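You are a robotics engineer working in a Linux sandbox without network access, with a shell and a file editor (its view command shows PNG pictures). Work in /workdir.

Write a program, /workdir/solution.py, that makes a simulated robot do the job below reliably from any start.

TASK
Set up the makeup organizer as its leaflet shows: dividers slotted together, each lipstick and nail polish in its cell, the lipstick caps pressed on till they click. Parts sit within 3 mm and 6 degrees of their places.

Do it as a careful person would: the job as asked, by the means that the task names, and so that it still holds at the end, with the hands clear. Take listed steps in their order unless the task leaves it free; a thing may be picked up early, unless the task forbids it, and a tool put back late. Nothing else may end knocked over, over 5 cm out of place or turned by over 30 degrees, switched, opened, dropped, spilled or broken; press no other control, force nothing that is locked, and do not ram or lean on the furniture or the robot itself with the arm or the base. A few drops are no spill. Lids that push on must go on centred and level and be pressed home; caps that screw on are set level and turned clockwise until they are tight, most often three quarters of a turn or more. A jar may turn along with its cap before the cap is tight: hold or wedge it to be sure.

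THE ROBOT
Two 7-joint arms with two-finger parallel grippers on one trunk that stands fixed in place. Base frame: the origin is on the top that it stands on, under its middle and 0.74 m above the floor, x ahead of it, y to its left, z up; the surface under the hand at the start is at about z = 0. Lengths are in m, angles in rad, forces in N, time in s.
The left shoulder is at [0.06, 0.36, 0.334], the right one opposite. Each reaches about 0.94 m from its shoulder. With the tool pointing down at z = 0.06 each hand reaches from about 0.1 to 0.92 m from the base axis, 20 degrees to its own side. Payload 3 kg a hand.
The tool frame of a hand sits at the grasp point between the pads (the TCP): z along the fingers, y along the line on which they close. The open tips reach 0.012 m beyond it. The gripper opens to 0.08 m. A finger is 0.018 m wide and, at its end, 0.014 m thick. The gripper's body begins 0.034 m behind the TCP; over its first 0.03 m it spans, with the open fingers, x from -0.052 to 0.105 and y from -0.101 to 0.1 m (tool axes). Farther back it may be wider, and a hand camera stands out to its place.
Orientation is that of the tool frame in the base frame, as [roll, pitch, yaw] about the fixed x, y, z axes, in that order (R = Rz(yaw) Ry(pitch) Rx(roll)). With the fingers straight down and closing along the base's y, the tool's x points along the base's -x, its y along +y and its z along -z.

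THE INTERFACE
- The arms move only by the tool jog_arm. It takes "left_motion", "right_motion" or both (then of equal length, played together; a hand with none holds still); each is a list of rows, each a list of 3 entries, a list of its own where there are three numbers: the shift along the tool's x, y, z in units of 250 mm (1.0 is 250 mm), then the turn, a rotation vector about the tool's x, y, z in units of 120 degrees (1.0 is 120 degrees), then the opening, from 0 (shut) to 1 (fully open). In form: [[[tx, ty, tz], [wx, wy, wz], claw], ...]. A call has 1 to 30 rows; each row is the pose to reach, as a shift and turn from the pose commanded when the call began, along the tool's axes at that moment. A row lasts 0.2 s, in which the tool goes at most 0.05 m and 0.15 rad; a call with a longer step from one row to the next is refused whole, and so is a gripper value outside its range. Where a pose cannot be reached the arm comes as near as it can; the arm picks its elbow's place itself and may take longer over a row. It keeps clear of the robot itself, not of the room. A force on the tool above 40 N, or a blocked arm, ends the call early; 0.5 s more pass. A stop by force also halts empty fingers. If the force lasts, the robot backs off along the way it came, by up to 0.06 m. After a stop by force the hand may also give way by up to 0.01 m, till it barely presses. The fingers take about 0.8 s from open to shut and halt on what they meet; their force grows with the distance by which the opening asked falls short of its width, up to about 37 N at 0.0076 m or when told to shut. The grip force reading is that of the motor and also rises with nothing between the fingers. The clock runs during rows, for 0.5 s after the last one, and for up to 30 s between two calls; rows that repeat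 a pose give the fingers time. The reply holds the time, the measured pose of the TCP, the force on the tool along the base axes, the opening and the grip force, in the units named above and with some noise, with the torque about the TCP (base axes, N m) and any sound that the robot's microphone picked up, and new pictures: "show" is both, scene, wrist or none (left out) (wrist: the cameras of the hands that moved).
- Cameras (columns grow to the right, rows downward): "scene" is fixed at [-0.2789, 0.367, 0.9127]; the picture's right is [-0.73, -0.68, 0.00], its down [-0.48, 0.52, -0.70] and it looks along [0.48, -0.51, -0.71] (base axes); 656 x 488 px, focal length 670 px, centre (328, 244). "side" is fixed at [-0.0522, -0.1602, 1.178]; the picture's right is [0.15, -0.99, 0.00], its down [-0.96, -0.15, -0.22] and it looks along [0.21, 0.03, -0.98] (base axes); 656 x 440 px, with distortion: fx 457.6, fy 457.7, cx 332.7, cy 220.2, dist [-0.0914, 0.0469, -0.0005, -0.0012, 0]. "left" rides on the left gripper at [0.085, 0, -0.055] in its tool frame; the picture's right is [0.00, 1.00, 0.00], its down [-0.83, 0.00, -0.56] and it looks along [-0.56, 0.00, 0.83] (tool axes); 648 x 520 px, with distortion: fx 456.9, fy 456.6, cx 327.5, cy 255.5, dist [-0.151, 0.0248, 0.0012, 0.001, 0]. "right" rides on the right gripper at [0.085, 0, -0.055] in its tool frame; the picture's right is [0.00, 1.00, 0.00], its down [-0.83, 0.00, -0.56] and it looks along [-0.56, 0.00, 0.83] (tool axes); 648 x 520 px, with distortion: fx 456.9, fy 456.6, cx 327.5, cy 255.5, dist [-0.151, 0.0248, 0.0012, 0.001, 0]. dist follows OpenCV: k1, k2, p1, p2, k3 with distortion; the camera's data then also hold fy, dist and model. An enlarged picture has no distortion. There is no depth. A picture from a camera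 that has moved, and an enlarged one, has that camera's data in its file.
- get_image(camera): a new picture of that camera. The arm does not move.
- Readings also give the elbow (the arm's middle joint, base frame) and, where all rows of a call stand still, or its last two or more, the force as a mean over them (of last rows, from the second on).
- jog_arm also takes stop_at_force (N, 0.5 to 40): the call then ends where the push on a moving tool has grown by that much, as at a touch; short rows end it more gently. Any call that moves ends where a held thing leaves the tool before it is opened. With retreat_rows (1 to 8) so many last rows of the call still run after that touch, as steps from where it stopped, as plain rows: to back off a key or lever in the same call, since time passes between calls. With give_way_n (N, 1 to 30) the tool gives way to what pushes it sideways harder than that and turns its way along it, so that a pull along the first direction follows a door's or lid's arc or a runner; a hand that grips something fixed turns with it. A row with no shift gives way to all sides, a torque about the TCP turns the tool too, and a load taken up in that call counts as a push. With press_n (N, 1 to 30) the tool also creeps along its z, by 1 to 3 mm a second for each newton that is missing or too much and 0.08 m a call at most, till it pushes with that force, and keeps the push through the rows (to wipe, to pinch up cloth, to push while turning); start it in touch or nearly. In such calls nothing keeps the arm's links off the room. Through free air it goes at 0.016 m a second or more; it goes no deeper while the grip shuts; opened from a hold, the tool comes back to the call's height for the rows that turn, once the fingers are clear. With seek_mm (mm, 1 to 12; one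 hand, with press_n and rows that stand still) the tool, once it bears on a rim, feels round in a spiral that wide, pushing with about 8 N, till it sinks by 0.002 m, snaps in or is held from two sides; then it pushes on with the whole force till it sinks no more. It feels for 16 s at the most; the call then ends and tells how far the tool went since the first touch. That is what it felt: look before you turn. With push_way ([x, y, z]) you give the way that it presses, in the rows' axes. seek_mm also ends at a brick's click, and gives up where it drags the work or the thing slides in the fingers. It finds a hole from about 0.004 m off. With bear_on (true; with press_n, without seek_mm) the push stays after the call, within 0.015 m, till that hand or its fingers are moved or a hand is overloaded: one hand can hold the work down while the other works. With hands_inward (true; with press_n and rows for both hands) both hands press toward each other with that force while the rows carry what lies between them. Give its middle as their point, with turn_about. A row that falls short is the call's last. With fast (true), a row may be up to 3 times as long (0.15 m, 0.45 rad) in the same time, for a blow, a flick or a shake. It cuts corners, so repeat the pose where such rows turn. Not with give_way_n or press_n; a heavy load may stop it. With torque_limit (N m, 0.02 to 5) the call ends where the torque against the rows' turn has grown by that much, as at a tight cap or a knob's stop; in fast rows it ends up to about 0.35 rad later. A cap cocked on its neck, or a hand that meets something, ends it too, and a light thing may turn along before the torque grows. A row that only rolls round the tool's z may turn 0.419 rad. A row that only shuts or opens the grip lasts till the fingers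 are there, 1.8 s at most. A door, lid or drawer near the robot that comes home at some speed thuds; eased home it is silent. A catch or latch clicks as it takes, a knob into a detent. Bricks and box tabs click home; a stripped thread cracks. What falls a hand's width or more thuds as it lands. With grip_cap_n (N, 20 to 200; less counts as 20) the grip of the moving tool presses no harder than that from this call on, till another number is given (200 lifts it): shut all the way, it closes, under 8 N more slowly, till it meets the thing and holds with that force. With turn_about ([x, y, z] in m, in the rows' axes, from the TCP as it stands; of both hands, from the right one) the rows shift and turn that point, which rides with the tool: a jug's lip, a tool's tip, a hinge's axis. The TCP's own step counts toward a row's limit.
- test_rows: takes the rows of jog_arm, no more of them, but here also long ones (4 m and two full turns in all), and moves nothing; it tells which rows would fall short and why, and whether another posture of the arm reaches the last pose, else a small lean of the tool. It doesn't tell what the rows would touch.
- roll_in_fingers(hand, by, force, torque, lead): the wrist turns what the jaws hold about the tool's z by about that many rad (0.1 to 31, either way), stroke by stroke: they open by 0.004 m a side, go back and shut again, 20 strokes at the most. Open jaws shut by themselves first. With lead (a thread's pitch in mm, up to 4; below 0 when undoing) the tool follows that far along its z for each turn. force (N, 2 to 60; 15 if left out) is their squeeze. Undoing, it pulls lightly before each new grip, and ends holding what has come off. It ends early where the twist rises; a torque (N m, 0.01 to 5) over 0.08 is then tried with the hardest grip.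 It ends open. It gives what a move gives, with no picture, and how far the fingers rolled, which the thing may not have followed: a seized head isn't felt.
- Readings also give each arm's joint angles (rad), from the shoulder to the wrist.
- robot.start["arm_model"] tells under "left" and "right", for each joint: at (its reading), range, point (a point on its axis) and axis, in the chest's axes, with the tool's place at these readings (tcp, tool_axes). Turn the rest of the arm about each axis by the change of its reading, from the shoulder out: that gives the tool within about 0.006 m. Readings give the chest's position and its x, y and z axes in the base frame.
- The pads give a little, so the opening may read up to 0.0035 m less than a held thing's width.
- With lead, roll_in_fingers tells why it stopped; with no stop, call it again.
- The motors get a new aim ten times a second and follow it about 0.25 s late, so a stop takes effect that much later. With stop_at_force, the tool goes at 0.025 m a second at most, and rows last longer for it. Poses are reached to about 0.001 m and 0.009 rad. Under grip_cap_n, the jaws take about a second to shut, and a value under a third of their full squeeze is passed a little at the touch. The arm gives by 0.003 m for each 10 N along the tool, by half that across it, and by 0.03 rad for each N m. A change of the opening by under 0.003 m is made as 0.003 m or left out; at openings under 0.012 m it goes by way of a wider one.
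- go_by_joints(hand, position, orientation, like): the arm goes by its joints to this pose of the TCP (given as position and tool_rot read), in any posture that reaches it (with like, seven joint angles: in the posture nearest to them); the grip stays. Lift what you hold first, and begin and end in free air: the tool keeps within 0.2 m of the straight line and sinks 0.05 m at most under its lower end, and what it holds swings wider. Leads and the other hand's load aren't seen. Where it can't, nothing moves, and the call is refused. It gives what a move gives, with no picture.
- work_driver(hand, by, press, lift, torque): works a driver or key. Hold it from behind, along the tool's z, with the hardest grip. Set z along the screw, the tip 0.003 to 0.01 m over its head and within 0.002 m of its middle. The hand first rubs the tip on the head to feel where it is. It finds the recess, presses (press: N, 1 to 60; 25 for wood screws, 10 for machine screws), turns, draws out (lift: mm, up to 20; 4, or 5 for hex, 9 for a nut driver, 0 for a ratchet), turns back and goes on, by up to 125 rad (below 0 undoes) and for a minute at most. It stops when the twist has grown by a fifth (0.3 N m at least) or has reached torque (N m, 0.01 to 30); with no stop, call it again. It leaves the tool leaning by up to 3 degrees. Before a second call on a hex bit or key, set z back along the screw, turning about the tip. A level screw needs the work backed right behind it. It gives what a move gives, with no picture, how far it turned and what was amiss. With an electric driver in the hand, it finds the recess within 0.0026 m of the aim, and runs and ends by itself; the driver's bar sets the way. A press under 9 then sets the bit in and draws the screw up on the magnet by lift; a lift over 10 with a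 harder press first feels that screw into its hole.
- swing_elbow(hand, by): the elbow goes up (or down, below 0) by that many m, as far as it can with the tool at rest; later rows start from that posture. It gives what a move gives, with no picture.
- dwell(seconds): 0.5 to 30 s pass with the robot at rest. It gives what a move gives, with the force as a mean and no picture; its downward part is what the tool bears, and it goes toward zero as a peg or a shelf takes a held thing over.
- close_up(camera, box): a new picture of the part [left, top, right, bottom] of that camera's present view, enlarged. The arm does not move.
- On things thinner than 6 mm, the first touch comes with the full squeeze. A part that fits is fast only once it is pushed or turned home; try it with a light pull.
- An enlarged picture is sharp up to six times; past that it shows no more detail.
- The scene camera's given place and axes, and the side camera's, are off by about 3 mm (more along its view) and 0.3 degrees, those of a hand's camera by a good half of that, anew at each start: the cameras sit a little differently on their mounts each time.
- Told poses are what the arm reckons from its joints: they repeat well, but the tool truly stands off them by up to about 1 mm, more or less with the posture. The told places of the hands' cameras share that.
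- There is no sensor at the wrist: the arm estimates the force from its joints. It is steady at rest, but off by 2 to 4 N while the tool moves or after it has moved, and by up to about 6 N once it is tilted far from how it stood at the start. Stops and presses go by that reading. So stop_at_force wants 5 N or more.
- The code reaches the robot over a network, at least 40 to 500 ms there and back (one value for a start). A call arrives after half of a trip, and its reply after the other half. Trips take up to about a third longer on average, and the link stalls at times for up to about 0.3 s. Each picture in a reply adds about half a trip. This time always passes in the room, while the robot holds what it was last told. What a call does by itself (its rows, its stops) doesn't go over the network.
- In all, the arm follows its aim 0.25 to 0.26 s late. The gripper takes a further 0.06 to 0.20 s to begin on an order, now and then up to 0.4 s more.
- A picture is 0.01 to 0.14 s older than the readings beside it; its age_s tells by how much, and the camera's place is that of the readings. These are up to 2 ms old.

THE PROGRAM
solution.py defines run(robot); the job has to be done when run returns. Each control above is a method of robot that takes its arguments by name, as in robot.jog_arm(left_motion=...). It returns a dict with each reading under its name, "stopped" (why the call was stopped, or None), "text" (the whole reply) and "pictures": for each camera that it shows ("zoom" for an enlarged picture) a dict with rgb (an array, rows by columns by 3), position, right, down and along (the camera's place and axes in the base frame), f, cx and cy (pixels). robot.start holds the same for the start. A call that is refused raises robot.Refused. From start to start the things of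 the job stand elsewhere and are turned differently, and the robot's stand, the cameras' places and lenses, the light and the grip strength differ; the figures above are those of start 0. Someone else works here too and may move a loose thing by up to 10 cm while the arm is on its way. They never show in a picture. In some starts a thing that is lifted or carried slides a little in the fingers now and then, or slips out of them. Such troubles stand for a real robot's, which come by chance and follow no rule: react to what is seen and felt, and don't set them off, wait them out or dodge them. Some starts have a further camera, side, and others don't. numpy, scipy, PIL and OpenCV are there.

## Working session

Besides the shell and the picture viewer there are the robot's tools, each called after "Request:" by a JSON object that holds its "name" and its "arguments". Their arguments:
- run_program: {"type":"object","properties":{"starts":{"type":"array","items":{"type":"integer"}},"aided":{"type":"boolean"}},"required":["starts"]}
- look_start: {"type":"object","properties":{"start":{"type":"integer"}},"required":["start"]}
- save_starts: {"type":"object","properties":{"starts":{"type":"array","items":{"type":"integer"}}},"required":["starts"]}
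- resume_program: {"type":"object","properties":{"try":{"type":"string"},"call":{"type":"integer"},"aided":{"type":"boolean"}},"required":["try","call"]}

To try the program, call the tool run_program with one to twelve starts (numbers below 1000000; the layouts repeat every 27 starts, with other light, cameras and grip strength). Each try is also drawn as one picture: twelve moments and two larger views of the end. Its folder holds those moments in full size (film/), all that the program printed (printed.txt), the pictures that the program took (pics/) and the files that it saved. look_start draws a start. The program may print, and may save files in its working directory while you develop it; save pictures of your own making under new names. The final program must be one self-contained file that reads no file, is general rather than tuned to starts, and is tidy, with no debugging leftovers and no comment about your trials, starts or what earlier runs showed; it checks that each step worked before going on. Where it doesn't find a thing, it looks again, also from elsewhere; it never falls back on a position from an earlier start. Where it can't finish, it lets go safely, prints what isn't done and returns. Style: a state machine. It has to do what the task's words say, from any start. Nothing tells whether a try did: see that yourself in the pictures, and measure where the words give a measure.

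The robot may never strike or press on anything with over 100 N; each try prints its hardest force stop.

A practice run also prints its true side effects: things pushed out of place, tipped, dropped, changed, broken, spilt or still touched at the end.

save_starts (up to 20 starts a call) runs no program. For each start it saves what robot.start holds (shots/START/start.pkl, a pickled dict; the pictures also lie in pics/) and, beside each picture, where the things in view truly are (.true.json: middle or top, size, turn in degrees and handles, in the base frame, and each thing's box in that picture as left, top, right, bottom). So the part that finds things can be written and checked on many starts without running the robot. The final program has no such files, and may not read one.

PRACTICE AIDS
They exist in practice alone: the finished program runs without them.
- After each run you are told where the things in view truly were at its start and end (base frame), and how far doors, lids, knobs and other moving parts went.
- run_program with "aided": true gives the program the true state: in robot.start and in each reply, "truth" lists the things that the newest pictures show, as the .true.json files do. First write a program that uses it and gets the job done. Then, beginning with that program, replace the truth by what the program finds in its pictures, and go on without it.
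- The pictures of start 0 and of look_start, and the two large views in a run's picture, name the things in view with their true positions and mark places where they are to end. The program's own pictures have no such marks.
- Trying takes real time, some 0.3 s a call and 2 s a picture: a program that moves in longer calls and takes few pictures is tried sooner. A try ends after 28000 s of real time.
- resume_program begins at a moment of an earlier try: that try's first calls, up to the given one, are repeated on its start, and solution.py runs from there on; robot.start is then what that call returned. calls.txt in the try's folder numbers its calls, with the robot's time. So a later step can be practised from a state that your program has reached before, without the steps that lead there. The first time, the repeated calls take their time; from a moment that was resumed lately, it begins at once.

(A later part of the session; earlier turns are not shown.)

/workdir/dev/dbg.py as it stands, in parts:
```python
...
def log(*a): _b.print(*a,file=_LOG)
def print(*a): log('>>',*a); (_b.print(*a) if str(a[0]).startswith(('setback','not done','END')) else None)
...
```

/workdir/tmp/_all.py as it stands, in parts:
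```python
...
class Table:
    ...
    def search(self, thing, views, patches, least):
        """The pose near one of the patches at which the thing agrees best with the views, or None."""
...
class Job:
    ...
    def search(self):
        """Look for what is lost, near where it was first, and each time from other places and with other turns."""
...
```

```bash
cd /workdir/dev; cat > sm <<'E'
#!/usr/bin/env python3
# sm RUN [width]: one-line story of a run (exact name) or of all runs with that prefix
import sys,glob,os,re
a=sys.argv[1].rstrip('/'); W=int(sys.argv[2]) if len(sys.argv)>2 else 2500
ds=['/workdir/runs/'+a] if os.path.isdir('/workdir/runs/'+a) else sorted(glob.glob('/workdir/runs/'+a+'*'))
for d in ds:
    out=[]
    for l in open(d+'/log.txt'):
        l=l.strip()
        if not re.search(r'^APPROACH|^SET_DOWN|^SEARCH|>>|LOST|FOUND|SLIP|missed|REFUSED',l): continue
        if 'REFUSED' in l: l='REF'
        elif 'missed' in l: l='miss'
        elif 'SLIP' in l:
            m=re.search(r'\[(\S+) \S+ (\S+)\]\(\S+ (\S+) ',l); l='slip(%s,%s,%s)'%m.groups()
        for x,y in ((r'^APPROACH #(\d+) \S+ ',r'; #\1 '),('>> inserted .* left ','in '),('>> setback: (the )?','!!'),('>> ',''),(' tilt ',' '),(' vs truth',''),('lipstick cap','cap'),('lipstick','lip'),('nail polish','pol'),(r'!!.* did not go in','!'),(r'SET_DOWN #(\d+) \S+',r'SD\1'),(' divider',''),(r'pressed (-?\d*\.\d)\d* True',r'pr\1'),(' right ',' R'),(' left ',' L')): l=re.sub(x,y,l)
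        if out and out[-1][0]==l: out[-1][1]+=1
        else: out.append([l,1])
    print('==',os.path.basename(d),'|'.join(l+(' x%d'%n if n>1 else '') for l,n in out).replace('|;',';').replace('|!|','!|')[:W])
E
chmod +x sm; for s in 1 2 12 15 17 19 20 22; do ./sm 022_start$s; done
```

```text
== 022_start1 LOST tray|FOUND tray [277.6 -98.4 15.2] up [0.    0.003 1.   ]  [-0.4 0.6 -1.8] 0/0|!!views of the tray disagree; #100 long L0|in 0.5; #136 short R0|in -0.1; #181 short R0|slip(0.1,-0.4,-0.21)|in 0.1; #226 short R0|in -0.1; #270 red lip R25|in 1.1; #305 pink lip R25|in 0.6; #335 orange lip L0|in 0.4; #371 purple lip L0|in 0.5; #422 cap R46|in 10.5|pr0.5; #479 cap R38|in 10.4|pr0.6; #536 cap L52|slip(1.2,1.4,0.02)|REF|in 10.2|pr0.3; #590 cap L38|slip(-4.1,-0.9,-19.89)|slip(-0.1,-0.2,-2.92)|in 32.3!|slip(0.1,0.1,3.06)|slip(-0.1,0.4,-0.29)|slip(-1.9,1.2,3.01)|in 30.7!|in 31.3!|in 31.4!|in 30.9!|in 30.7!|in 31.2!|!!no way to put down the cap x4|END stopped by dev hook|END t=1530 real=2030 setbacks=12
== 022_start2 ; #78 long R0|in 0.1; #122 short R0|in -0.1; #166 short R0|in 0.2; #210 short R0|in -0.1; #249 red lip R12|in -0.3; #281 pink lip L25|in -0.1; #319 orange lip R0|in -0.0; #353 purple lip R39|in 0.6; #413 cap R46|in 9.7|pr0.3; #467 cap R38|in 18.5!|in 9.9|pr0.5; #532 cap R46|in 10.1|pr0.8; #582 cap R38|slip(-0.4,-0.3,-1.29)|in 18.5!|in 10.4|pr0.9; #648 red pol L25|slip(0.8,-1.9,-0.30)|in 1.8; #686 pink pol L0|in 0.3; #718 orange pol R0|in -0.1; #754 purple pol L0|in 0.4|END t=1450 real=1950 setbacks=2
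== 022_start12 ; #76 long R0|in 0.2; #118 short R0|in 0.4; #153 short R0|in -0.1; #188 short R0|in 0.1; #223 red lip R0|in -0.2; #253 pink lip L12|in -0.3; #292 orange lip R0|in 0.4; #327 purple lip L12|in 0.6; #373 cap L46|in 9.7|pr-0.2; #422 cap L38|in 10.2|pr0.0; #470 cap L52|!!hand met something above the cap; #482 cap L52|REF|!!hand met something above the cap; #492 cap L52|REF|miss|REF|miss|REF|miss|!!left arm found no way; #503 cap L52|REF|miss|REF|miss|REF|miss|!!left arm found no way; #520 cap L52|!!left arm found no way; #521 cap L52|REF|miss|REF|miss|REF|miss|!!left arm found no way; #536 cap L52|!!left arm found no way; #537 cap L52|!!left arm found no way; #538 cap L0|SD557 cap L0; #566 cap R38|in 10.1|pr-0.6; #618 cap L25|SD639 cap L25; #648 cap L38|in 10.5|pr0.0; #697 red pol L25|slip(0.1,-1.5,0.20)|in 1.1; #733 pink pol R34|in 0.8; #771 orange pol R12|in -0.4; #804 purple pol R12|in -0.5|END t=1583 real=2129 setbacks=8
== 022_start15 ; #74 long R0|in 0.6; #120 short L0|in 0.0; #153 short L0|in -0.1; #186 short L12|in 0.8; #220 cap L12|SD238 cap L12; #247 red lip L0|in -0.2; #278 pink lip L0|in 0.4; #308 orange lip R25|in 0.6; #342 purple lip L0|in -0.2|REF|miss; #398 cap L46|in 10.0|pr0.4; #454 cap L12|slip(-1.3,-0.5,-2.61)|SD471 cap L15; #480 cap L38|in 10.0|pr-0.2; #532 cap L25|SD551 cap L25; #560 cap R38|in 10.0|pr-0.1; #616 cap R34|!!hand met something above the cap|!!no way to take the cap x11|END stopped by dev hook|END t=1152 real=1614 setbacks=12
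== 022_start17 ; #71 long R0|in 0.2; #117 short R0|slip(0.1,-0.3,-0.40)|in 0.0; #161 short R0|in 22.1!|in 22.3!|in 0.5; #233 short R0|slip(0.2,-0.3,-0.08)|in 0.6; #273 red lip L0|in 0.5; #308 pink lip L0|in -0.3; #338 orange lip L12|!!hand met something above the orange lip; #347 orange lip L34|in 0.1; #382 purple lip L0|in -0.4; #429 cap R46|in 10.1|pr0.2; #484 cap L12|REF|miss|REF|miss|REF|miss|!!left arm found no way|SD526 cap L12; #535 cap L46|in 9.9|pr0.4; #589 cap L34|SD612 cap L34; #621 cap R0|SD645 cap R0; #654 cap R38|in 10.0|pr-0.3; #703 cap R34|!!hand met something above the cap; #716 cap R34|!!hand met something on its way to the cap; #728 cap R34|SD761 cap R34; #770 cap L38|slip(-1.4,1.6,-1.73)|in 20.2!|in 19.5!|in 20.8!|in 19.8!|in 19.7!|in 9.7|pr0.1; #893 red pol R12|in -0.1; #930 pink pol L0|in 0.1; #970 orange pol R25|in -0.0; #1005 purple pol L0|in -0.1|END t=1795 real=2585 setbacks=11
== 022_start19 ; #72 long L0|in 0.3; #107 short L0|in 11.8!|slip(0.4,0.5,-2.26)|in 22.2!|in 0.4; #167 short L0|in -0.0; #200 short R0|slip(-0.6,-0.4,-0.32)|in 0.4; #239 red lip L0|in -0.0; #276 pink lip L0|in -0.0; #306 orange lip R25|slip(-0.5,2.6,-0.08)|in 1.9; #342 purple lip R39|REF|miss|REF|miss|REF|miss|!!right arm found no way; #356 purple lip L39|in 0.3; #418 cap L46|slip(1.0,1.1,-0.04)|in 9.9|pr0.0; #475 cap L0|LOST cap|FOUND cap [436.7 -174.0 11.5] up [-1.     0.    -0.001]  [-0.3 0.0 -0.5] 90/90|!!things near the cap have moved; #487 cap L12|slip(-0.5,0.6,-6.24)|SD505 cap L6|slip(-0.8,0.6,-3.16); #514 cap R38|in 10.2|pr0.3; #569 cap R46|SD589 cap R46; #598 cap R38|in 10.5|pr0.2; #650 cap L25|SD672 cap L25; #681 cap R38|in 10.0|pr-0.0; #739 red pol L0|in 0.2; #775 pink pol R0|slip(2.1,13.0,-0.25)|LOST pink pol|!!pink pol slipped out of the fingers|SEARCH #797 [1476s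]|FOUND pink pol [270.0 -41.4 35.6] up [-0.  0.  1.]  [-3.0 2.6 -20.4] 0/47; #803 pink pol L0|!!things near the pink pol have moved; #808 pink pol L0|!!things near the pink pol have moved; #818 pink pol L0|!!things near the pink pol have moved; #822 pink pol L0|!!things near the pink pol have moved; #832 pink pol L0|!!things near the pink pol have moved; #842 pink pol L0|!!hand met something on its way to the pink pol; #854 pink pol R0|!!things near the pink pol have moved|END stopped by dev hook|END t=1638 real=2319 setbacks=12
== 022_start20 ; #69 long L0|in 0.3; #106 short L0|in 0.2; #141 short R0|in 0.4; #187 short L12|in 0.3; #221 red lip R12|in -0.4; #258 pink lip L0|in -0.0; #294 orange lip L0|in 0.0; #326 purple lip L12|in 0.0; #377 cap R38|in 9.6|pr0.5; #431 cap L0|SD453 cap L0; #462 cap R46|in 10.2|pr0.0; #523 cap L0|SD540 cap L0; #549 cap R38|slip(0.2,0.6,-2.35)|in 10.2|pr0.1; #613 cap L25|!!hand met something above the cap; #623 cap L25|!!hand met something above the cap; #631 cap L34|SD651 cap L34; #660 cap R38|in 10.2|pr0.0; #720 red pol R0|in 0.0; #754 pink pol L25|in 0.5; #791 orange pol L0|in -0.2; #824 purple pol R25|in 0.1|END t=1841 real=2460 setbacks=2
== 022_start22 ; #72 long R0|in 0.2; #115 short R0|in -0.2; #150 short R0|in 22.0!|in 22.7!|slip(0.4,-0.1,0.12)|in 0.5; #211 short R0|slip(1.0,-0.6,0.16)|in 22.6!|in 23.9!|in 0.8; #273 red lip L25|in 0.3; #312 pink lip L0|in -0.2; #343 orange lip L34|in 0.5; #378 purple lip L0|in 0.1; #423 cap R46|in 10.1|pr-0.0; #470 cap R38|in 10.3|pr-0.1; #521 cap L38|in 10.5|pr-0.2; #575 cap L46|in 9.7|pr-0.1; #632 red pol R0|in -0.0; #668 pink pol L12|in 0.1; #705 orange pol L0|in 0.5; #737 purple pol R12|in 0.1|END t=1320 real=1891 setbacks=4
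```

```bash
cd /workdir/dev; cat > lg <<'E'
#!/usr/bin/env python3
# lg RUN a b [regex]: log lines between calls a and b
import sys,re
run,a,b=sys.argv[1],int(sys.argv[2]),int(sys.argv[3]); rx=sys.argv[4] if len(sys.argv)>4 else '.'
n=0
for l in open('/workdir/runs/%s/log.txt'%run):
    m=re.search(r'#(\d+)',l)
    if m: n=int(m.group(1))
    if a<=n<=b and re.search(rx,l) and not l.rstrip().endswith('picture'): print(('' if m else '%d '%n)+l.strip().replace('lipstick cap','cap').replace(' vs truth',' vs')[:170])
E
chmod +x lg; ./lg 022_start21 507 585 'held|fit (orange|pink|red|purple|lipstick)|inserted|TAKE|INSERT'; cat src/d_things.py | sed -n 1,140p
```

```text
507 fit pink capped lipstick s=0.79 d[-0.1 0.4 0.1](-0.0) vs [0.4 0.5 -0.6] tilt 0/0
516 fit cap s=0.96 d[-0.7 -1.6 -0.0](-0.7) vs [0.1 -0.8 -0.4] tilt 90/90
517 fit cap s=0.87 d[0.9 0.1 0.5](0.1) vs [1.0 -0.6 0.1] tilt 90/90
520 fit cap s=0.94 d[-0.1 0.4 -0.4](-0.1) vs [0.9 -0.2 -0.3] tilt 90/90
521 fit cap s=0.91 d[0.1 0.1 0.4](0.1) vs [1.0 -0.1 0.0] tilt 90/90
TAKE #522 [856s]
528 held cap s=0.84 [-1.8 0.1 1.0](-0.38 -0.81 -0.06) vs [0.6 0.2 -2.1] tilt 89/89 SLIP
INSERT #532 [873s] cap left tilt 43
534 held cap s=0.78 [0.0 0.1 0.0](-0.43 0.05 -0.29) vs [-2.2 0.6 1.0] tilt 0/1
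534 fit orange lipstick s=0.62 d[-0.5 0.2 0.3](-0.0) vs [0.0 -0.2 -0.4] tilt 0/0
538 held cap s=0.75 [0.4 0.1 0.5](-0.22 -0.03 -0.23) vs [-1.4 0.9 -0.0] tilt 0/1
538 fit orange lipstick s=0.73 d[-0.2 -0.1 -0.1](-0.0) vs [0.3 0.0 0.0] tilt 0/0
540 >> inserted cap left 18.9
544 held cap s=0.82 [0.0 0.2 0.0](-0.46 0.04 -0.36) vs [-1.7 0.8 0.9] tilt 0/0
INSERT #545 [891s] cap left tilt 43
547 held cap s=0.83 [0.0 0.2 0.0](-0.46 0.03 -0.35) vs [-1.9 0.7 1.2] tilt 0/0
547 fit orange lipstick s=0.61 d[-0.1 0.1 -0.1](0.0) vs [-0.4 -0.0 -0.6] tilt 0/0
551 held cap s=0.73 [0.4 0.0 0.4](-0.09 -0.21 0.01) vs [-1.4 0.6 0.4] tilt 0/0
551 fit orange lipstick s=0.78 d[0.3 -0.1 0.2](-0.0) vs [0.1 -0.1 -0.0] tilt 0/0
553 >> inserted cap left 18.2
557 held cap s=0.84 [0.0 0.2 0.0](-0.45 0.03 -0.39) vs [-1.8 0.8 0.1] tilt 1/0
INSERT #558 [908s] cap left tilt 43
560 held cap s=0.86 [0.0 0.2 0.0](-0.44 0.04 -0.37) vs [-1.8 0.6 0.6] tilt 0/0
560 fit orange lipstick s=0.60 d[-0.2 0.0 -0.1](0.0) vs [-1.0 -0.0 -0.9] tilt 0/0
564 held cap s=0.81 [0.1 -0.0 0.1](0.02 -0.01 0.02) vs [-1.3 0.8 0.7] tilt 0/0
564 fit orange lipstick s=0.77 d[0.6 -0.1 0.1](-0.0) vs [-0.1 -0.4 -0.0] tilt 0/0
566 >> inserted cap left 20.0
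570 held cap s=0.85 [0.0 0.1 0.0](-0.37 0.03 -0.34) vs [-2.0 0.0 0.6] tilt 0/0
INSERT #571 [926s] cap left tilt 43
573 held cap s=0.84 [0.0 0.1 0.0](-0.37 0.03 -0.34) vs [-1.2 0.9 0.8] tilt 0/0
573 fit orange lipstick s=0.61 d[-0.4 -0.1 -0.1](-0.0) vs [-0.3 1.2 -0.5] tilt 0/0
577 held cap s=0.84 [0.9 -0.0 1.0](-0.09 -2.63 -0.01) vs [-0.9 0.9 -0.5] tilt 3/0 SLIP
577 fit orange lipstick s=0.76 d[0.4 -0.1 0.1](-0.0) vs [-0.0 0.9 -0.2] tilt 0/0
579 >> inserted cap left 19.8
583 held cap s=0.86 [-2.1 -0.0 0.7](-0.10 -3.24 -0.04) vs [-3.9 1.6 1.5] tilt 3/2 SLIP
INSERT #584 [944s] cap left tilt 37


# ---------------------------------------------------------------- the things and their shapes

MAT, RED, PINK, ORANGE, PURPLE, GOLD, BLACK, WOOD, DARK_WOOD, WHITE, LABEL = range(11)
COLOURS = {RED: "red", PINK: "pink", ORANGE: "orange", PURPLE: "purple"}
LIPSTICK, CAPPED, POLISH, CAP = "lipstick", "capped lipstick", "nail polish", "lipstick cap"
LONG, SHORT, TRAY, RACK, LEAFLET = "long divider", "short divider", "tray", "rack", "leaflet"
VAGUE = -1.0
SEAT = {TRAY: 10.3 * MM, RACK: 8 * MM}


def block(x, y, z, material, rounding=0.0):
    """A box between these bounds with edges of this radius, in mm. The edges of a vague one are not measured."""
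    bounds = np.sort([x, y, z]) * MM
    return (*bounds.mean(1), *np.diff(bounds)[:, 0] / 2, False, material, rounding * MM)


def barrel(radius, z, material, rounding=0.0):
    return block((-radius, radius), (-radius, radius), z, material)[:6] + (True, material, rounding * MM)


def spans(end, slots, width):
    """The stretches between -end and end that slots of this width leave."""
    bounds = [-end] + [slot + side * width / 2 for slot in slots for side in (-1, 1)] + [end]
    return list(zip(bounds[::2], bounds[1::2]))


class Shape:
    """Boxes and upright cylinders in a thing's own frame, whose origin is in the middle of its foot."""

    def __init__(self, solids):
        self.solids = table = np.array(solids, float)
        self.centres, self.halves = table[:, :3], table[:, 3:6]
        self.round, self.materials, self.rounding = table[:, 6] > 0, table[:, 7].astype(int), table[:, 8]
        self.bounds = np.array([(self.centres - self.halves).min(0), (self.centres + self.halves).max(0)])
        self.middle = self.bounds.mean(0)
        self.radius = norm(self.bounds[1] - self.middle)
        self.spacing = max(5 * MM, self.radius / 15)
        self.skin = self.sample_skin(self.spacing)

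    def sample_skin(self, spacing):
        found = []
        for centre, half, is_round in zip(self.centres, self.halves, self.round):
            steps = [np.linspace(-1, 1, math.ceil(2 * h / spacing) + 1) for h in half]
            grid = np.stack(np.meshgrid(*steps), -1).reshape(-1, 3)
            grid = grid[abs(grid).max(1) == 1]
            if is_round:
                grid[:, :2] = unit(grid[:, :2]) * abs(grid[:, :2]).max(1, keepdims=True)
            found.append(centre + grid * half)
        found = np.concatenate(found)
        return found[np.unique(np.round(found / (spacing / 2)), axis=0, return_index=True)[1]]

    def lowest(self, rotation):
        """The height of the shape's lowest point over its origin when it is turned so."""
        reach = self.halves * abs(rotation[Z])
        sideways = np.where(self.round, norm(reach[:, :2]), reach[:, :2].sum(1))
        return (self.centres @ rotation[Z] - sideways - reach[:, Z]).min()

    def cast(self, eye, rays):
        """How far each ray goes till it meets the shape, the solid that it meets, and the axis of that face."""
        start = eye - self.centres
        rays = np.where(abs(rays) < 1e-9, 1e-9, rays)[:, None]
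        middle, reach = -start / rays, self.halves / abs(rays)
        if self.round.any():
            flat, sideways = start[self.round, :2], rays[..., :2]
            square = (sideways ** 2).sum(-1)
            closest = -(flat * sideways).sum(-1) / square
            chord = closest ** 2 - ((flat ** 2).sum(-1) - self.halves[self.round, 0] ** 2) / square
            middle[:, self.round, :2] = closest[..., None]
            reach[:, self.round, :2] = np.sqrt(np.maximum(chord, 0))[..., None]
        near = middle - reach
        enter = near.max(-1)
        enter[(enter >= (middle + reach).min(-1)) | (enter < 0)] = np.inf
        each, solid = np.arange(len(rays)), enter.argmin(1)
        return enter[each, solid], solid, near[each, solid].argmax(-1)

    def edges(self, eye, spacing):
        """Points on the edges and outlines that an eye might see, their directions, and the shifts that round them."""
        found = []

        def add_line(middle, axis, half, inset=(0, 0, 0)):
            count = max(1, round(2 * half / spacing))
            along = np.eye(3)[axis]
            points = middle + np.outer((np.arange(count) + 0.5) / count * 2 - 1, along) * half
            found.append((points, 0 * points + along, 0 * points + inset))

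        for centre, half, is_round, radius in zip(self.centres, self.halves, self.round, self.rounding):
            if radius >= 0 and is_round:
                angles = np.linspace(0, 2 * math.pi, max(8, round(2 * math.pi * half[X] / spacing)), endpoint=False)
                frames = rot(Z, angles)
                for side in (-1, 1):
                    points = centre + frames[..., X] * half[X] + (0, 0, side * half[Z])
                    found.append((points, frames[..., Y], 0 * points))
                    offset = (eye - centre)[:2]
                    if norm(offset) > 1.2 * half[X]:
                        angle = heading(offset) + side * math.acos(half[X] / norm(offset))
                        add_line(centre + rot(Z, angle)[:, X] * half[X], Z, half[Z])
            elif radius >= 0:
                for axis, first, second in itertools.product(range(3), (-1, 1), (-1, 1)):
                    corner = np.roll((0, first, second), axis)
                    sight = (eye - centre - corner * half) * abs(corner)
                    if radius == 0 or (sight * corner).min() < 0:
                        outward = unit(np.cross(sight, np.eye(3)[axis]))
                        inset = radius * (outward * np.sign(outward @ corner) - corner)
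                        add_line(centre + corner * half, axis, half[axis] - radius, inset)
        return [np.concatenate(column) for column in zip(*found)]


def tray_solids():
    """The label is on the front wall, at -y."""
    solids = [block((-82.3, 82.3), (-38.3, 38.3), (0, 10.3), WHITE, VAGUE),
              block((-40, 40), (-44.1, -43), (11.8, 28), LABEL)]
    for side in (-1, 1):
        solids += [block((-87, 87), (side * 38.3, side * 44), (3, 33), WHITE),
                   block((side * 82.3, side * 88), (-38.3, 38.3), (3, 33), WHITE)]
        solids += [block(x, (side * 34.1, side * 38.3), (10.3, 33), WHITE) for x in spans(82.3, (-40, 0, 40), 4.6)]
        solids += [block((side * 78.2, side * 82.3), y, (10.3, 33), WHITE) for y in spans(34.1, (-4,), 4.6)]
    return solids


@functools.lru_cache(maxsize=None)
def shape_of(kind, colour):
    """The shapes of the things. A bevel is a step between two solids."""
    if kind == LIPSTICK:
        return Shape([barrel(12, (0, 35.8), colour), barrel(9, (35.8, 54.8), GOLD), barrel(7.8, (54.8, 56), GOLD),
                      barrel(6.2, (56, 60), colour, VAGUE), barrel(5, (60, 64.8), colour, VAGUE)])
    if kind == CAPPED:
        return Shape([barrel(12, (0, 35.8), colour), barrel(12, (35.8, 69.5), GOLD), barrel(11.1, (69.5, 70.4), GOLD)])
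    if kind == POLISH:
        return Shape([block((-15.9, 15.9), (-15.9, 15.9), (0, 35.1), colour, 2.0), barrel(8.7, (35.1, 71.1), BLACK)])
    if kind == CAP:
        return Shape([barrel(12, (0, 33.7), GOLD), barrel(11.1, (33.7, 34.6), GOLD)])
    if kind == LONG:
        return Shape([block((-81.3, 81.3), (-2, 2), (1.2, 13.5), WOOD), block((-80.1, 80.1), (-2, 2), (0, 1.2), WOOD)]
                     + [block(x, (-2, 2), (13.5, 26.8), WOOD) for x in spans(81.3, (-40, 0, 40), 5.2)]
                     + [block(x, (-2, 2), (26.8, 28), WOOD) for x in spans(80.1, (-40, 0, 40), 7.6)])
    if kind == SHORT:
        return Shape([block((-37.3, 37.3), (-2, 2), (14.5, 28), WOOD)]
                     + [block(x, (-2, 2), (1.2, 14.5), WOOD) for x in spans(37.3, (-4,), 5.1)]
```

```bash
cd /workdir/dev; cat src/e_see.py; cat show.py
```

```text
# ---------------------------------------------------------------- pictures

# The hue in degrees, the saturation and the brightness of each material, all against the green mat.
PALETTE = {
    RED: ((-10, 10), (0.3, 9), (-9, 9)),
    PINK: ((14, 35), (0.3, 1.2), (-1.3, 9)),
    ORANGE: ((-55, -15), (0.36, 9), (-1.5, 9)),
    PURPLE: ((41, 76), (0.2, 9), (-9, 9)),
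    GOLD: ((-84, -55), (0.3, 9), (-9, 9)),
    BLACK: ((-200, 200), (-9, 0.55), (-9, -0.85)),
    WOOD: ((-50, -14), (0.26, 0.95), (-9, 0.3)),
    DARK_WOOD: ((-35, 20), (0.15, 0.5), (-9, -0.25)),
    WHITE: ((-15, 50), (0.055, 0.25), (-0.75, 9)),
    LABEL: ((8, 36), (0.15, 0.55), (-9, -0.4))}


def between(values, bounds, softness):
    return np.clip(np.minimum(values - bounds[0], bounds[1] - values) / softness + 0.5, 0, 1)


def sample(image, pixels, method=cv2.INTER_LINEAR):
    """The values of an image at pixels; beyond its edges they are zero."""
    flat = np.clip(pixels.reshape(-1, 2), -10, 2000).astype(np.float32)
    padded = np.zeros((math.ceil(len(flat) / 1024) * 1024 or 1024, 2), np.float32)
    padded[:len(flat)] = flat
    values = cv2.remap(image, padded.reshape(-1, 1024, 2), None, method, borderMode=cv2.BORDER_CONSTANT)
    return values.reshape(len(padded), -1)[:len(flat)].reshape(pixels.shape[:-1] + image.shape[2:])


class View:
    """A picture from a hand's camera.

    The camera's place is reckoned from the tool's, so that what it sees and where the hand goes agree.
    For each pixel, `free` tells how far the sight is not blocked by the robot itself.
    """

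    FAR = 20.0

    def __init__(self, data, arm, robot_balls):
        self.arm, self.tool = arm, arm.pose
        self.focal = np.array([data["f"], data.get("fy") or data["f"]])
        self.centre = np.array([data["cx"], data["cy"]])
        self.distortion = np.zeros(5) if data.get("dist") is None else np.array(data["dist"], float)
        smooth = cv2.GaussianBlur(np.ascontiguousarray(data["rgb"]).astype(np.float32), (0, 0), 0.7) + 8
        light = smooth.mean(2, keepdims=True)
        self.tones = np.sqrt(np.concatenate([light, 9 * smooth * 80 / light], 2))
        self.size = np.array(smooth.shape[1::-1])
        self.free = np.full(smooth.shape[:2], self.FAR, np.float32)
        self.hide_balls(robot_balls)
        self.hide_fingers(arm.gap, 2 * MM if arm.load is None else 0)
        cv2.rectangle(self.free, (0, 0), self.size - 1, 0, 5)
        self.shares = self.sort_colours(np.log(smooth))

    def mat_tint(self, tints):
        """The mat's colour in this picture. A camera learns it from the table just in front of the robot."""
        rows, columns = np.nonzero(self.free[::6, ::6] == self.FAR)
        few = tints[6 * rows, 6 * columns]
        if self.arm.mat_tint is None:
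            ground = self.at_height(6 * np.column_stack([columns, rows]), 0)
            self.arm.mat_tint = np.median(few[(abs(ground[:, X] - 0.27) < 0.17) & (abs(ground[:, Y]) < 0.6)], 0)
        green = few[norm(few[:, :2] - self.arm.mat_tint[:2]) < 0.04]
        return np.median(green, 0) if len(green) > 200 else self.arm.mat_tint

    def sort_colours(self, logs):
        """For each material, from 0 to 255, whether a pixel has its colour."""
        tints = np.dstack([logs[..., 0] - logs[..., 1], logs[..., 2] - logs[..., 1], logs.mean(2)])
        red, blue, light = cv2.split(tints - self.mat_tint(tints))
        hue, saturation = np.degrees(np.arctan2(blue, red)), np.hypot(red, blue)
        shares = {material: between(hue, hues, 5) * between(saturation, strengths, 0.04) * between(light, lights, 0.2)
                  for material, (hues, strengths, lights) in PALETTE.items()}
        shares[MAT] = between(saturation, (-9, 0.05), 0.03) * between(light, (-1.1, 9), 0.3)
        return {material: (255 * share).astype(np.uint8) for material, share in shares.items()}

    def share(self, material, pixels):
        return sample(self.shares[material], pixels) / np.float32(255)

    def over_mat(self):
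        """Which pixels lie within the convex hull of the mat and show nothing of the robot."""
        clear = self.free == self.FAR
        green = cv2.erode(((self.shares[MAT] > 200) & clear).astype(np.uint8), np.ones((5, 5)))
        _, labels, stats, _ = cv2.connectedComponentsWithStats(green)
        hull = ((stats[:, cv2.CC_STAT_AREA] > 1500)[labels] & (green > 0)).astype(np.uint8)
        if hull.any():
            cv2.fillConvexPoly(hull, cv2.convexHull(cv2.findNonZero(hull)), 1)
        return clear & (hull > 0)

    def is_free(self, pixels, distances):
        return sample(self.free, pixels, cv2.INTER_NEAREST) > distances

    def shows(self, points):
        points = np.atleast_2d(points)
        return self.is_free(self.project(points), norm(points - self.eye))

    @property
    def pose(self):
        return self.tool @ CAMERA_MOUNT @ self.arm.mount_error

    @property
    def eye(self):
        return self.pose[:3, 3]

    def project(self, points):
        pose = self.pose
        local = (points - pose[:3, 3]) @ pose[:3, :3]
        flat = local[..., :2] / np.maximum(local[..., 2:], 1e-3)
        x, y = flat[..., 0], flat[..., 1]
        k1, k2, p1, p2, k3 = self.distortion
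        square = x * x + y * y
        held = np.minimum(square, 1.5)
        scale = 1 + held * (k1 + held * (k2 + held * k3))
        bent = np.stack([x * scale + 2 * p1 * x * y + p2 * (square + 2 * x * x),
                         y * scale + p1 * (square + 2 * y * y) + 2 * p2 * x * y], -1)
        return np.where((square < 4)[..., None], bent, 10 * flat) * self.focal + self.centre

    def rays(self, pixels):
        flat = ((np.asarray(pixels, float) - self.centre) / self.focal).reshape(-1, 1, 2)
        if self.distortion.any() and len(flat):
            flat = cv2.undistortPointsIter(flat, np.eye(3), self.distortion, None, None, (1, 8, 0))
        return unit(np.column_stack([flat[:, 0], np.ones(len(flat))])) @ self.pose[:3, :3].T

    def at_height(self, pixels, height):
        rays = self.rays(pixels)
        return self.eye + rays * ((height - self.eye[Z]) / np.minimum(rays[:, Z], -1e-3))[:, None]

    def pixel_size(self, point):
        return norm(point - self.eye) / self.focal[0]

    def hide(self, points, distance=0.0):
        outline = cv2.convexHull(np.clip(self.project(points), -5000, 5000).round().astype(np.int32))
        cv2.fillConvexPoly(self.free, outline, distance)

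    def hide_balls(self, balls):
        pose = self.pose
        rim = rot(Z, np.arange(10) * math.pi / 5)[..., X] @ pose[:3, :3].T
        balls = balls[(balls[:, :3] - pose[:3, 3]) @ pose[:3, Z] > balls[:, 3] + 0.03]
        distances = norm(balls[:, :3] - pose[:3, 3]) - balls[:, 3]
        for k in np.argsort(-distances):
            self.hide(balls[k, :3] + rim * balls[k, 3] * 1.1, distances[k])

    def hide_fingers(self, gap, margin):
        for side in (-1, 1):
            inner = side * (gap / 2 - margin)
            for box in ([(-0.012, inner, -0.013), (0.012, side * (gap / 2 + 0.019), 0.014)],
                        [(-0.013, side * (gap / 2 + 0.001), -0.04), (0.013, side * (gap / 2 + 0.029), -0.006)]):
                self.hide(apply(self.tool, box_corners(np.array([box]))))


COARSE_PIXEL, SWELLING = 0.22 * MM, 0.12 * MM


class Outline:
    """The edges of a thing that a view shows, each with how the picture changes across it."""

    STEP = 0.5

    def __init__(self, thing, view, others, reach):
        self.view = view
        eye = view.eye
        pixel = view.pixel_size(thing.middle)
        points, directions, insets = thing.shape.edges(apply(inverse(thing.pose), eye),
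                                                       max(4 * pixel, thing.shape.radius / 50))
        placed = apply(thing.pose, points)
        pixels = view.project(placed)
        along = view.project(apply(thing.pose, points + 1e-4 * directions)) - pixels
        keep = view.shows(placed) & (norm(along) > 0.25e-4 / pixel)
        points, placed, pixels, along = (points + insets)[keep], placed[keep], pixels[keep], along[keep]
        things, normals = [thing] + others, unit(along)[:, ::-1] * (1, -1)
        visible = cast_all(things, eye, unit(placed - eye))[0] > norm(placed - eye) - 0.4 * MM
        (depth, material, face), (depth_after, material_after, face_after) = (
            cast_all(things, eye, view.rays(pixels + side * 0.2 * normals)) for side in (-1, 1))
        steps_back = abs(depth - depth_after) > 2 * MM
        keep = visible & ((material != material_after) | (face != face_after) | steps_back)
        self.points, self.normals = points[keep], normals[keep]
        self.pixels = view.project(apply(thing.pose, self.points))
        self.swelling = (np.sign(depth_after - depth) * steps_back)[keep] / pixel
        self.trust = min(1, pixel / COARSE_PIXEL) ** 3 / 4
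        self.leeway = max(0.75, 0.18 * MM / pixel)
        self.offsets = np.arange(-round(reach) - 2, round(reach) + 2.1, self.STEP)
        self.strength = self.edge_strength(norm(placed[keep] - eye))

    def edge_strength(self, distances):
        along = self.normals[:, ::-1] * (1, -1)
        steps = np.concatenate([self.offsets[:1] - self.STEP, self.offsets, self.offsets[-1:] + self.STEP])
        line = self.pixels[:, None] + steps[:, None] * self.normals[:, None]
        tones = sum(sample(self.view.tones, line + k * along[:, None]) for k in (-1.5, 0, 1.5)) / 3
        change = norm(tones[:, 2:] - tones[:, :-2]) * self.view.is_free(line[:, 1:-1], distances[:, None])
        return change ** 2 / (change.max(1, keepdims=True) ** 2 + 0.35 ** 2)

    def travel(self, pose):
        """How far each point lies along its normal with the thing at another pose, in pixels."""
        return ((self.view.project(apply(pose, self.points)) - self.pixels) * self.normals).sum(1)

    def pull(self, travel, width):
        """For each point, the way to the edge near it and how much that edge counts."""
        away = self.offsets - travel[:, None]
        weights = self.strength ** 1.5 * np.exp(-0.5 * (away / width) ** 2)
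        total = weights.sum(1) + 1e-9
        return (weights * away).sum(1) / total, total / (total + 0.3)

    def support(self, travel):
        """For each point, from 0 to 1, whether the picture has an edge right there."""
        return (self.strength * (abs(self.offsets - travel[:, None]) <= self.leeway)).max(1)


def fit_edges(thing, views, others, spread, frame=None, reach=2.5 * MM):
    """Move a thing till its edges lie on those in the views, and tell the share of them that do.

    The spread says how far it may be off along and about the frame's axes. A seventh number lets the whole outline
    swell or shrink a little, so that its blur is not taken for distance. The thing keeps how sure the six are.
    """
    frame = shift(*thing.middle) if frame is None else frame
    start = inverse(frame) @ thing.pose
    spread, twist = np.append(spread, SWELLING), np.zeros(6)
    pixel = min(view.pixel_size(thing.middle) for view in views)
    for search in (max(reach / pixel, 3), 3):
        outlines = [Outline(thing, view, others, search * pixel / view.pixel_size(thing.middle)) for view in views]
        outlines = [outline for outline in outlines if len(outline.points) > 5]
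        if not outlines:
            return 0.0
        nudged = [frame @ twist_pose(twist + step) @ start for step in 1e-5 * np.eye(6)]
        slopes = [np.column_stack([outline.travel(pose) / 1e-5 for pose in nudged] + [outline.swelling])
                  for outline in outlines]
        change = np.zeros(7)
        for width in np.repeat(np.geomspace(search / 2, 1.0, 6), 3):
            information, push = np.diag(spread ** -2), -(np.append(twist, 0) + change) / spread ** 2
            for outline, slope in zip(outlines, slopes):
                way, weight = outline.pull(slope @ change, width)
                weighted = slope.T * weight * outline.trust
                information += weighted @ slope
                push += weighted @ way
            change += np.linalg.solve(information, push) * min(2.0, 1 + 1 / width ** 2)
        twist += change[:6]
        thing.pose = frame @ twist_pose(twist) @ start
    thing.covariance = np.linalg.inv(information)[:6, :6]
    support = np.concatenate([outline.support(slope @ change) for outline, slope in zip(outlines, slopes)])
    upright = np.concatenate([abs(outline.normals[:, X]) > 0.7 for outline in outlines])
    return np.mean([support[these].sum() / max(4, these.sum()) for these in (upright, ~upright)])


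class Likeness:
    """How much better a view's colours agree with a thing than with what lies behind it."""

    def __init__(self, thing, view, others, grid):
        self.view, self.main = view, thing.shape.materials[0]
        eye, middle = view.eye, thing.middle
        sideways = unit(np.cross(middle - eye, (0.8, 0.6, 0)))
        steps = np.linspace(-1.2, 1.2, grid) * thing.shape.radius
        points = middle + steps[:, None, None] * sideways + steps[:, None] * unit(np.cross(middle - eye, sideways))
        rays = unit(points - eye).reshape(-1, 3)
        depth, materials, _ = thing.cast(eye, rays)
        inside = np.isfinite(depth)
        around = cv2.erode(np.minimum(depth, 9).reshape(grid, grid), np.ones((grid // 20 * 2 + 1,) * 2)).ravel()
        keep = around < 9
        rays, inside, materials = rays[keep], inside[keep], materials[keep]
        depth = np.where(inside, depth[keep], around[keep])
        depth_behind, behind, _ = cast_all(others, eye, rays)
        stands_out = (behind != materials) & ~((behind == DARK_WOOD) & (materials == WOOD))
        keep = np.where(inside, (depth < depth_behind + 1 * MM) & stands_out, behind == MAT)
        self.whole = max(1, inside.sum())
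        self.points = (eye + rays * depth[:, None])[keep]
        self.materials, self.behind = np.where(inside, materials, -1)[keep], behind[keep]

    def scores(self, shifts=np.zeros((1, 3))):
        """For each shift of the thing, the evidence for it and the most that there could be."""
        view = self.view
        points = self.points + shifts[:, None]
        pixels = view.project(points)
        shown = view.is_free(pixels, norm(points - view.eye))
        evidence = np.zeros(shown.shape)
        for material, behind in set(zip(self.materials, self.behind)):
            these = (self.materials == material) & (self.behind == behind)
            if material < 0:
                evidence[:, these] = -view.share(self.main, pixels[:, these])
            else:
                own = view.share(material, pixels[:, these])
                bare = np.maximum(view.share(MAT, pixels[:, these]), view.share(behind, pixels[:, these]))
                evidence[:, these] = 0.1 + 0.9 * own - 1.1 * (1 - own) * bare
        return (evidence * shown).sum(1), shown[:, self.materials >= 0].sum(1)


def judge(thing, views, others):
    """How well the views agree with a thing, from -1 to 1, and how many whole sights of it they add up to."""
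    evidence = possible = sights = 0
    for view in views:
        likeness = Likeness(thing, view, others, 51)
        scores, most = likeness.scores(shift_grid(2.5 * view.pixel_size(thing.middle), 1))
        best = scores.argmax()
        evidence, possible, sights = evidence + scores[best], possible + most[best], sights + most[best] / likeness.whole
    return evidence / max(1, possible), sights


def shift_grid(reach, count):
    steps = np.linspace(-reach, reach, 2 * count + 1)
    return np.array([(x, y, 0) for x in steps for y in steps])


def match_colours(thing, views, others, poses, shifts, grid=41):
    """Put a thing at the best of these poses, each tried with all the shifts."""
    best = (-np.inf, thing.pose)
    for thing.pose in poses:
        scores = sum(Likeness(thing, view, others, grid).scores(shifts)[0] for view in views) - norm(shifts)
        if scores.max() > best[0]:
            best = (scores.max(), shift(*shifts[scores.argmax()]) @ thing.pose)
    thing.pose = best[1]
from lib import *
import sys
_d=open('/workdir/dev/dbg.py').read(); exec(_d[_d.index('def _load'):_d.index('def _resume')])
def restore(p,which='after'):
    arms=mkarms(); m=p[which]; T=Table()
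    _load(T,T.things,arms,m)
    return T,mkview(p,arms),arms
def getpic(run,n):
    p=pickle.load(open(glob.glob('/workdir/runs/%s/p%04d.pkl'%(run,int(n)))[0],'rb')); p['rgb']=cv2.imdecode(p['png'],1)[:,:,::-1].copy(); return p
if __name__=='__main__':
    ims=[];labs=[]; run=sys.argv[1]
    for a in sys.argv[2:]:
        if '_' in a: run=a; continue
        a=a.split(':'); n=a[0].rstrip('br'); p=getpic(run,n); T,v,arms=restore(p,'before' if 'b' in a[0] else 'after')
        box=tuple(map(int,a[1].split(','))) if len(a)>1 else (0,0,648,520)
        ims.append(overlay(v,[] if 'r' in a[0] else [t for t in T.known() if t.kind!=LEAFLET],box=box,k=700/(box[2]-box[0]))); labs.append(a[0]+' '+p['tag'])
    mont(ims,'/workdir/tmp/m.png',min(len(ims),2 if len(ims)<5 else 3),1 if len(ims)<5 else 0.75,labs)
```

```bash
cd /workdir/dev; export OMP_NUM_THREADS=1; ./py show.py 022_start21 528r 528 538r 538
```

```text
(no output)
```

View /workdir/tmp/m.png

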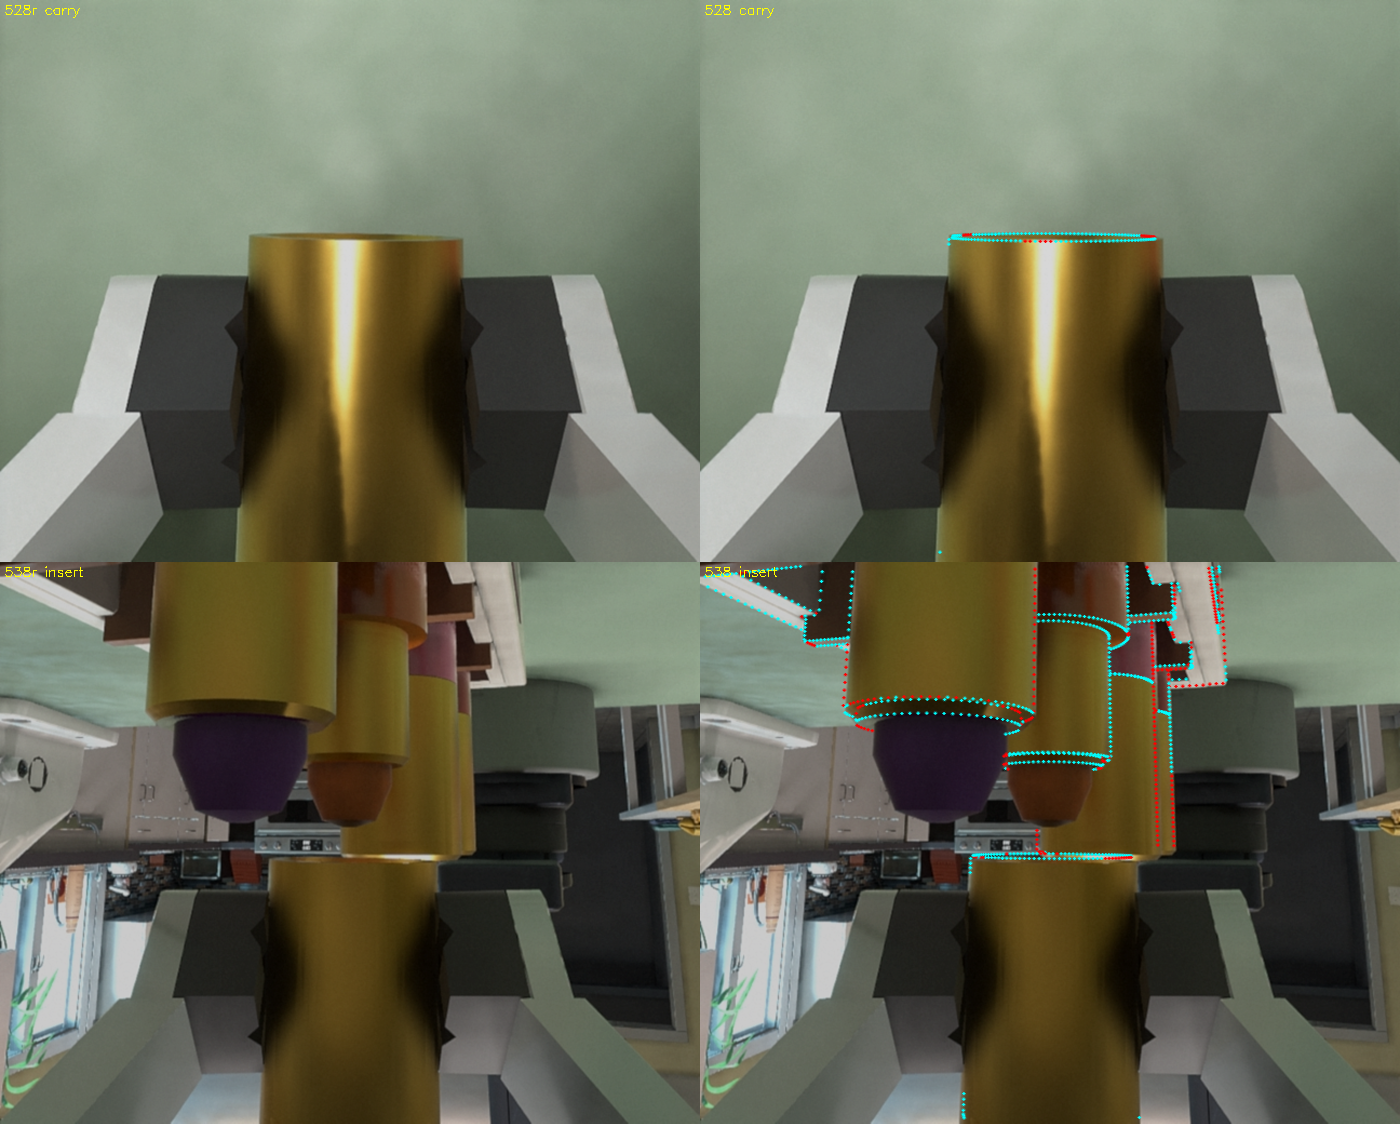

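```bash
cd /workdir/dev; export OMP_NUM_THREADS=1; ./lg 022_start3 718 760 'held|fit pink nail|inserted|TAKE|INSERT' | head -14;  ./lg 022_start1 590 632 'held|inserted|TAKE|INSERT|fit lipstick cap|jog' | head -40
```

```text
723 fit pink nail polish s=0.76 d[-0.9 0.6 -0.1](1.6) vs [0.1 -0.7 -0.6] tilt 0/0
724 fit pink nail polish s=0.78 d[0.4 0.1 -0.1](0.0) vs [0.5 -0.6 -0.7] tilt 0/0
727 fit pink nail polish s=0.77 d[-0.2 0.3 -0.1](0.1) vs [0.3 -0.3 -0.7] tilt 0/0
728 fit pink nail polish s=0.74 d[0.4 0.1 -0.0](-0.1) vs [0.7 -0.2 -0.8] tilt 0/0
TAKE #729 [1325s]
735 held pink nail polish s=0.68 [0.1 0.1 -0.1](0.44 -4.92 -0.43) vs [3.0 -0.4 0.1] tilt 5/0 SLIP
INSERT #738 [1340s] pink nail polish right tilt 51
740 held pink nail polish s=0.74 [0.0 -0.0 -0.0](-0.33 0.07 0.32) vs [2.4 1.0 -0.9] tilt 0/5
744 held pink nail polish s=0.73 [0.0 -0.0 -0.0](-0.28 0.07 0.28) vs [3.2 0.5 -0.9] tilt 0/5
746 >> inserted pink nail polish left 25.9
750 held pink nail polish s=0.69 [0.1 -0.0 -0.1](0.01 0.16 0.09) vs [3.1 1.2 -0.1] tilt 0/6
INSERT #751 [1357s] pink nail polish right tilt 51
753 held pink nail polish s=0.75 [0.0 0.0 -0.1](-0.50 0.77 0.46) vs [3.1 0.6 -1.0] tilt 1/6 SLIP
757 held pink nail polish s=0.70 [0.0 0.0 -0.0](-0.16 0.04 0.18) vs [2.8 1.0 -1.2] tilt 0/5
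#591 1339.3 jog l p[296.9 -120.5 169.6] F[1.4, 1.4, -0.8] gap 53.6/0
593 fit cap s=0.87 d[-0.1 -0.0 -0.1](0.2) vs [0.3 0.1 -0.3] tilt 90/90
594 fit cap s=0.86 d[0.1 0.2 0.3](0.1) vs [0.4 0.3 0.0] tilt 90/90
#595 1344.7 jog l p[72.1 -116.9 102.4] F[2.8, -0.4, 0.4] gap 53.6/0
#596 1349.2 jog l p[71.7 -117.2 53.0] F[2.2, -0.1, 1.8] gap 53.6/0
597 fit cap s=0.86 d[0.4 -0.8 -0.3](0.0) vs [0.8 -0.5 -0.3] tilt 90/90
598 fit cap s=0.87 d[0.1 0.1 0.4](-0.0) vs [0.9 -0.4 0.1] tilt 90/90
#599 1352.0 jog l p[72.6 -117.3 52.9] F[2.0, -0.2, 1.4] gap 53.6/0
TAKE #599 [1352s]
#600 1355.5 jog l p[72.9 -117.9 17.5] F[2.8, 0.9, 1.7] gap 53.6/0
#601 1357.5 jog l p[72.5 -117.9 17.9] F[2.9, 0.7, 1.4] gap 23.1/45
#602 1360.4 jog l p[72.2 -117.7 47.5] F[3.5, 0.0, 0.3] gap 23.1/45
#603 1362.2 jog l p[72.7 -117.4 103.0] F[2.3, 0.3, 1.3] gap 23.1/45
605 held cap s=0.75 [-4.1 -0.0 -0.9](0.11 -19.89 0.05) vs [0.8 0.1 -1.1] tilt 70/90 SLIP
INSERT #608 [1374s] cap left tilt 32
610 held cap s=0.74 [0.0 -0.3 0.0](0.52 -0.01 0.94) vs [0.4 1.6 -0.2] tilt 0/20
#611 1377.3 jog l p[342.0 -135.7 155.3] F[1.1, 1.6, 1.5] gap 23.1/45
#612 1382.5 jog l p[342.3 -136.1 94.0] F[1.5, 0.9, 2.4] gap 23.1/45
614 held cap s=0.76 [-0.1 0.2 -0.2](-0.33 -2.92 -0.49) vs [0.0 0.7 0.9] tilt 3/20 SLIP
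#615 1387.6 jog l p[342.5 -135.0 91.9] F[1.2, 0.2, 2.2] gap 23.1/45
#616 1389.4 jog l p[343.0 -135.9 91.9] F[1.4, 1.0, 2.8] gap 23.1/46 stopped in row 4 (left hand): the force on the tool changed by as much as was asked; the commanded pos
616 >> inserted cap left 32.3
#617 1392.6 jog l p[342.3 -135.3 121.7] F[0.8, 0.9, -0.1] gap 23.1/45
#618 1394.3 jog l p[342.5 -134.9 176.6] F[1.6, 1.8, 0.5] gap 23.1/45
620 held cap s=0.84 [0.1 -0.1 0.1](0.20 3.06 0.42) vs [0.1 1.3 -0.5] tilt 3/23 SLIP
INSERT #621 [1397s] cap left tilt 32
623 held cap s=0.83 [-0.1 0.0 0.4](-0.01 -0.29 0.01) vs [-0.1 2.0 0.4] tilt 1/20 SLIP
#624 1400.1 jog l p[342.3 -136.3 154.9] F[2.0, 1.4, 1.3] gap 23.1/45
#625 1405.3 jog l p[342.5 -135.7 94.6] F[2.4, 1.2, 2.3] gap 23.1/45
627 held cap s=0.81 [-1.9 -0.2 1.2](0.47 3.01 0.89) vs [-1.0 3.8 -0.8] tilt 3/21 SLIP
#628 1410.5 jog l p[343.1 -136.6 91.5] F[2.3, 1.9, 1.5] gap 23.0/45
#629 1412.8 jog l p[343.6 -138.0 90.5] F[2.2, 2.2, 2.1] gap 23.0/45 stopped in row 7 (left hand): the force on the tool changed by as much as was asked; the commanded pos
629 >> inserted cap left 30.7
#630 1416.1 jog l p[343.1 -137.4 120.4] F[2.5, 2.3, 0.4] gap 23.0/45
#631 1417.8 jog l p[342.7 -137.3 175.5] F[1.8, 1.1, 0.4] gap 23.0/45
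```

```bash
cd /workdir/dev; export OMP_NUM_THREADS=1; ./py show.py 022_start3 735r 735 022_start1 605r 605
```

```text
(no output)
```

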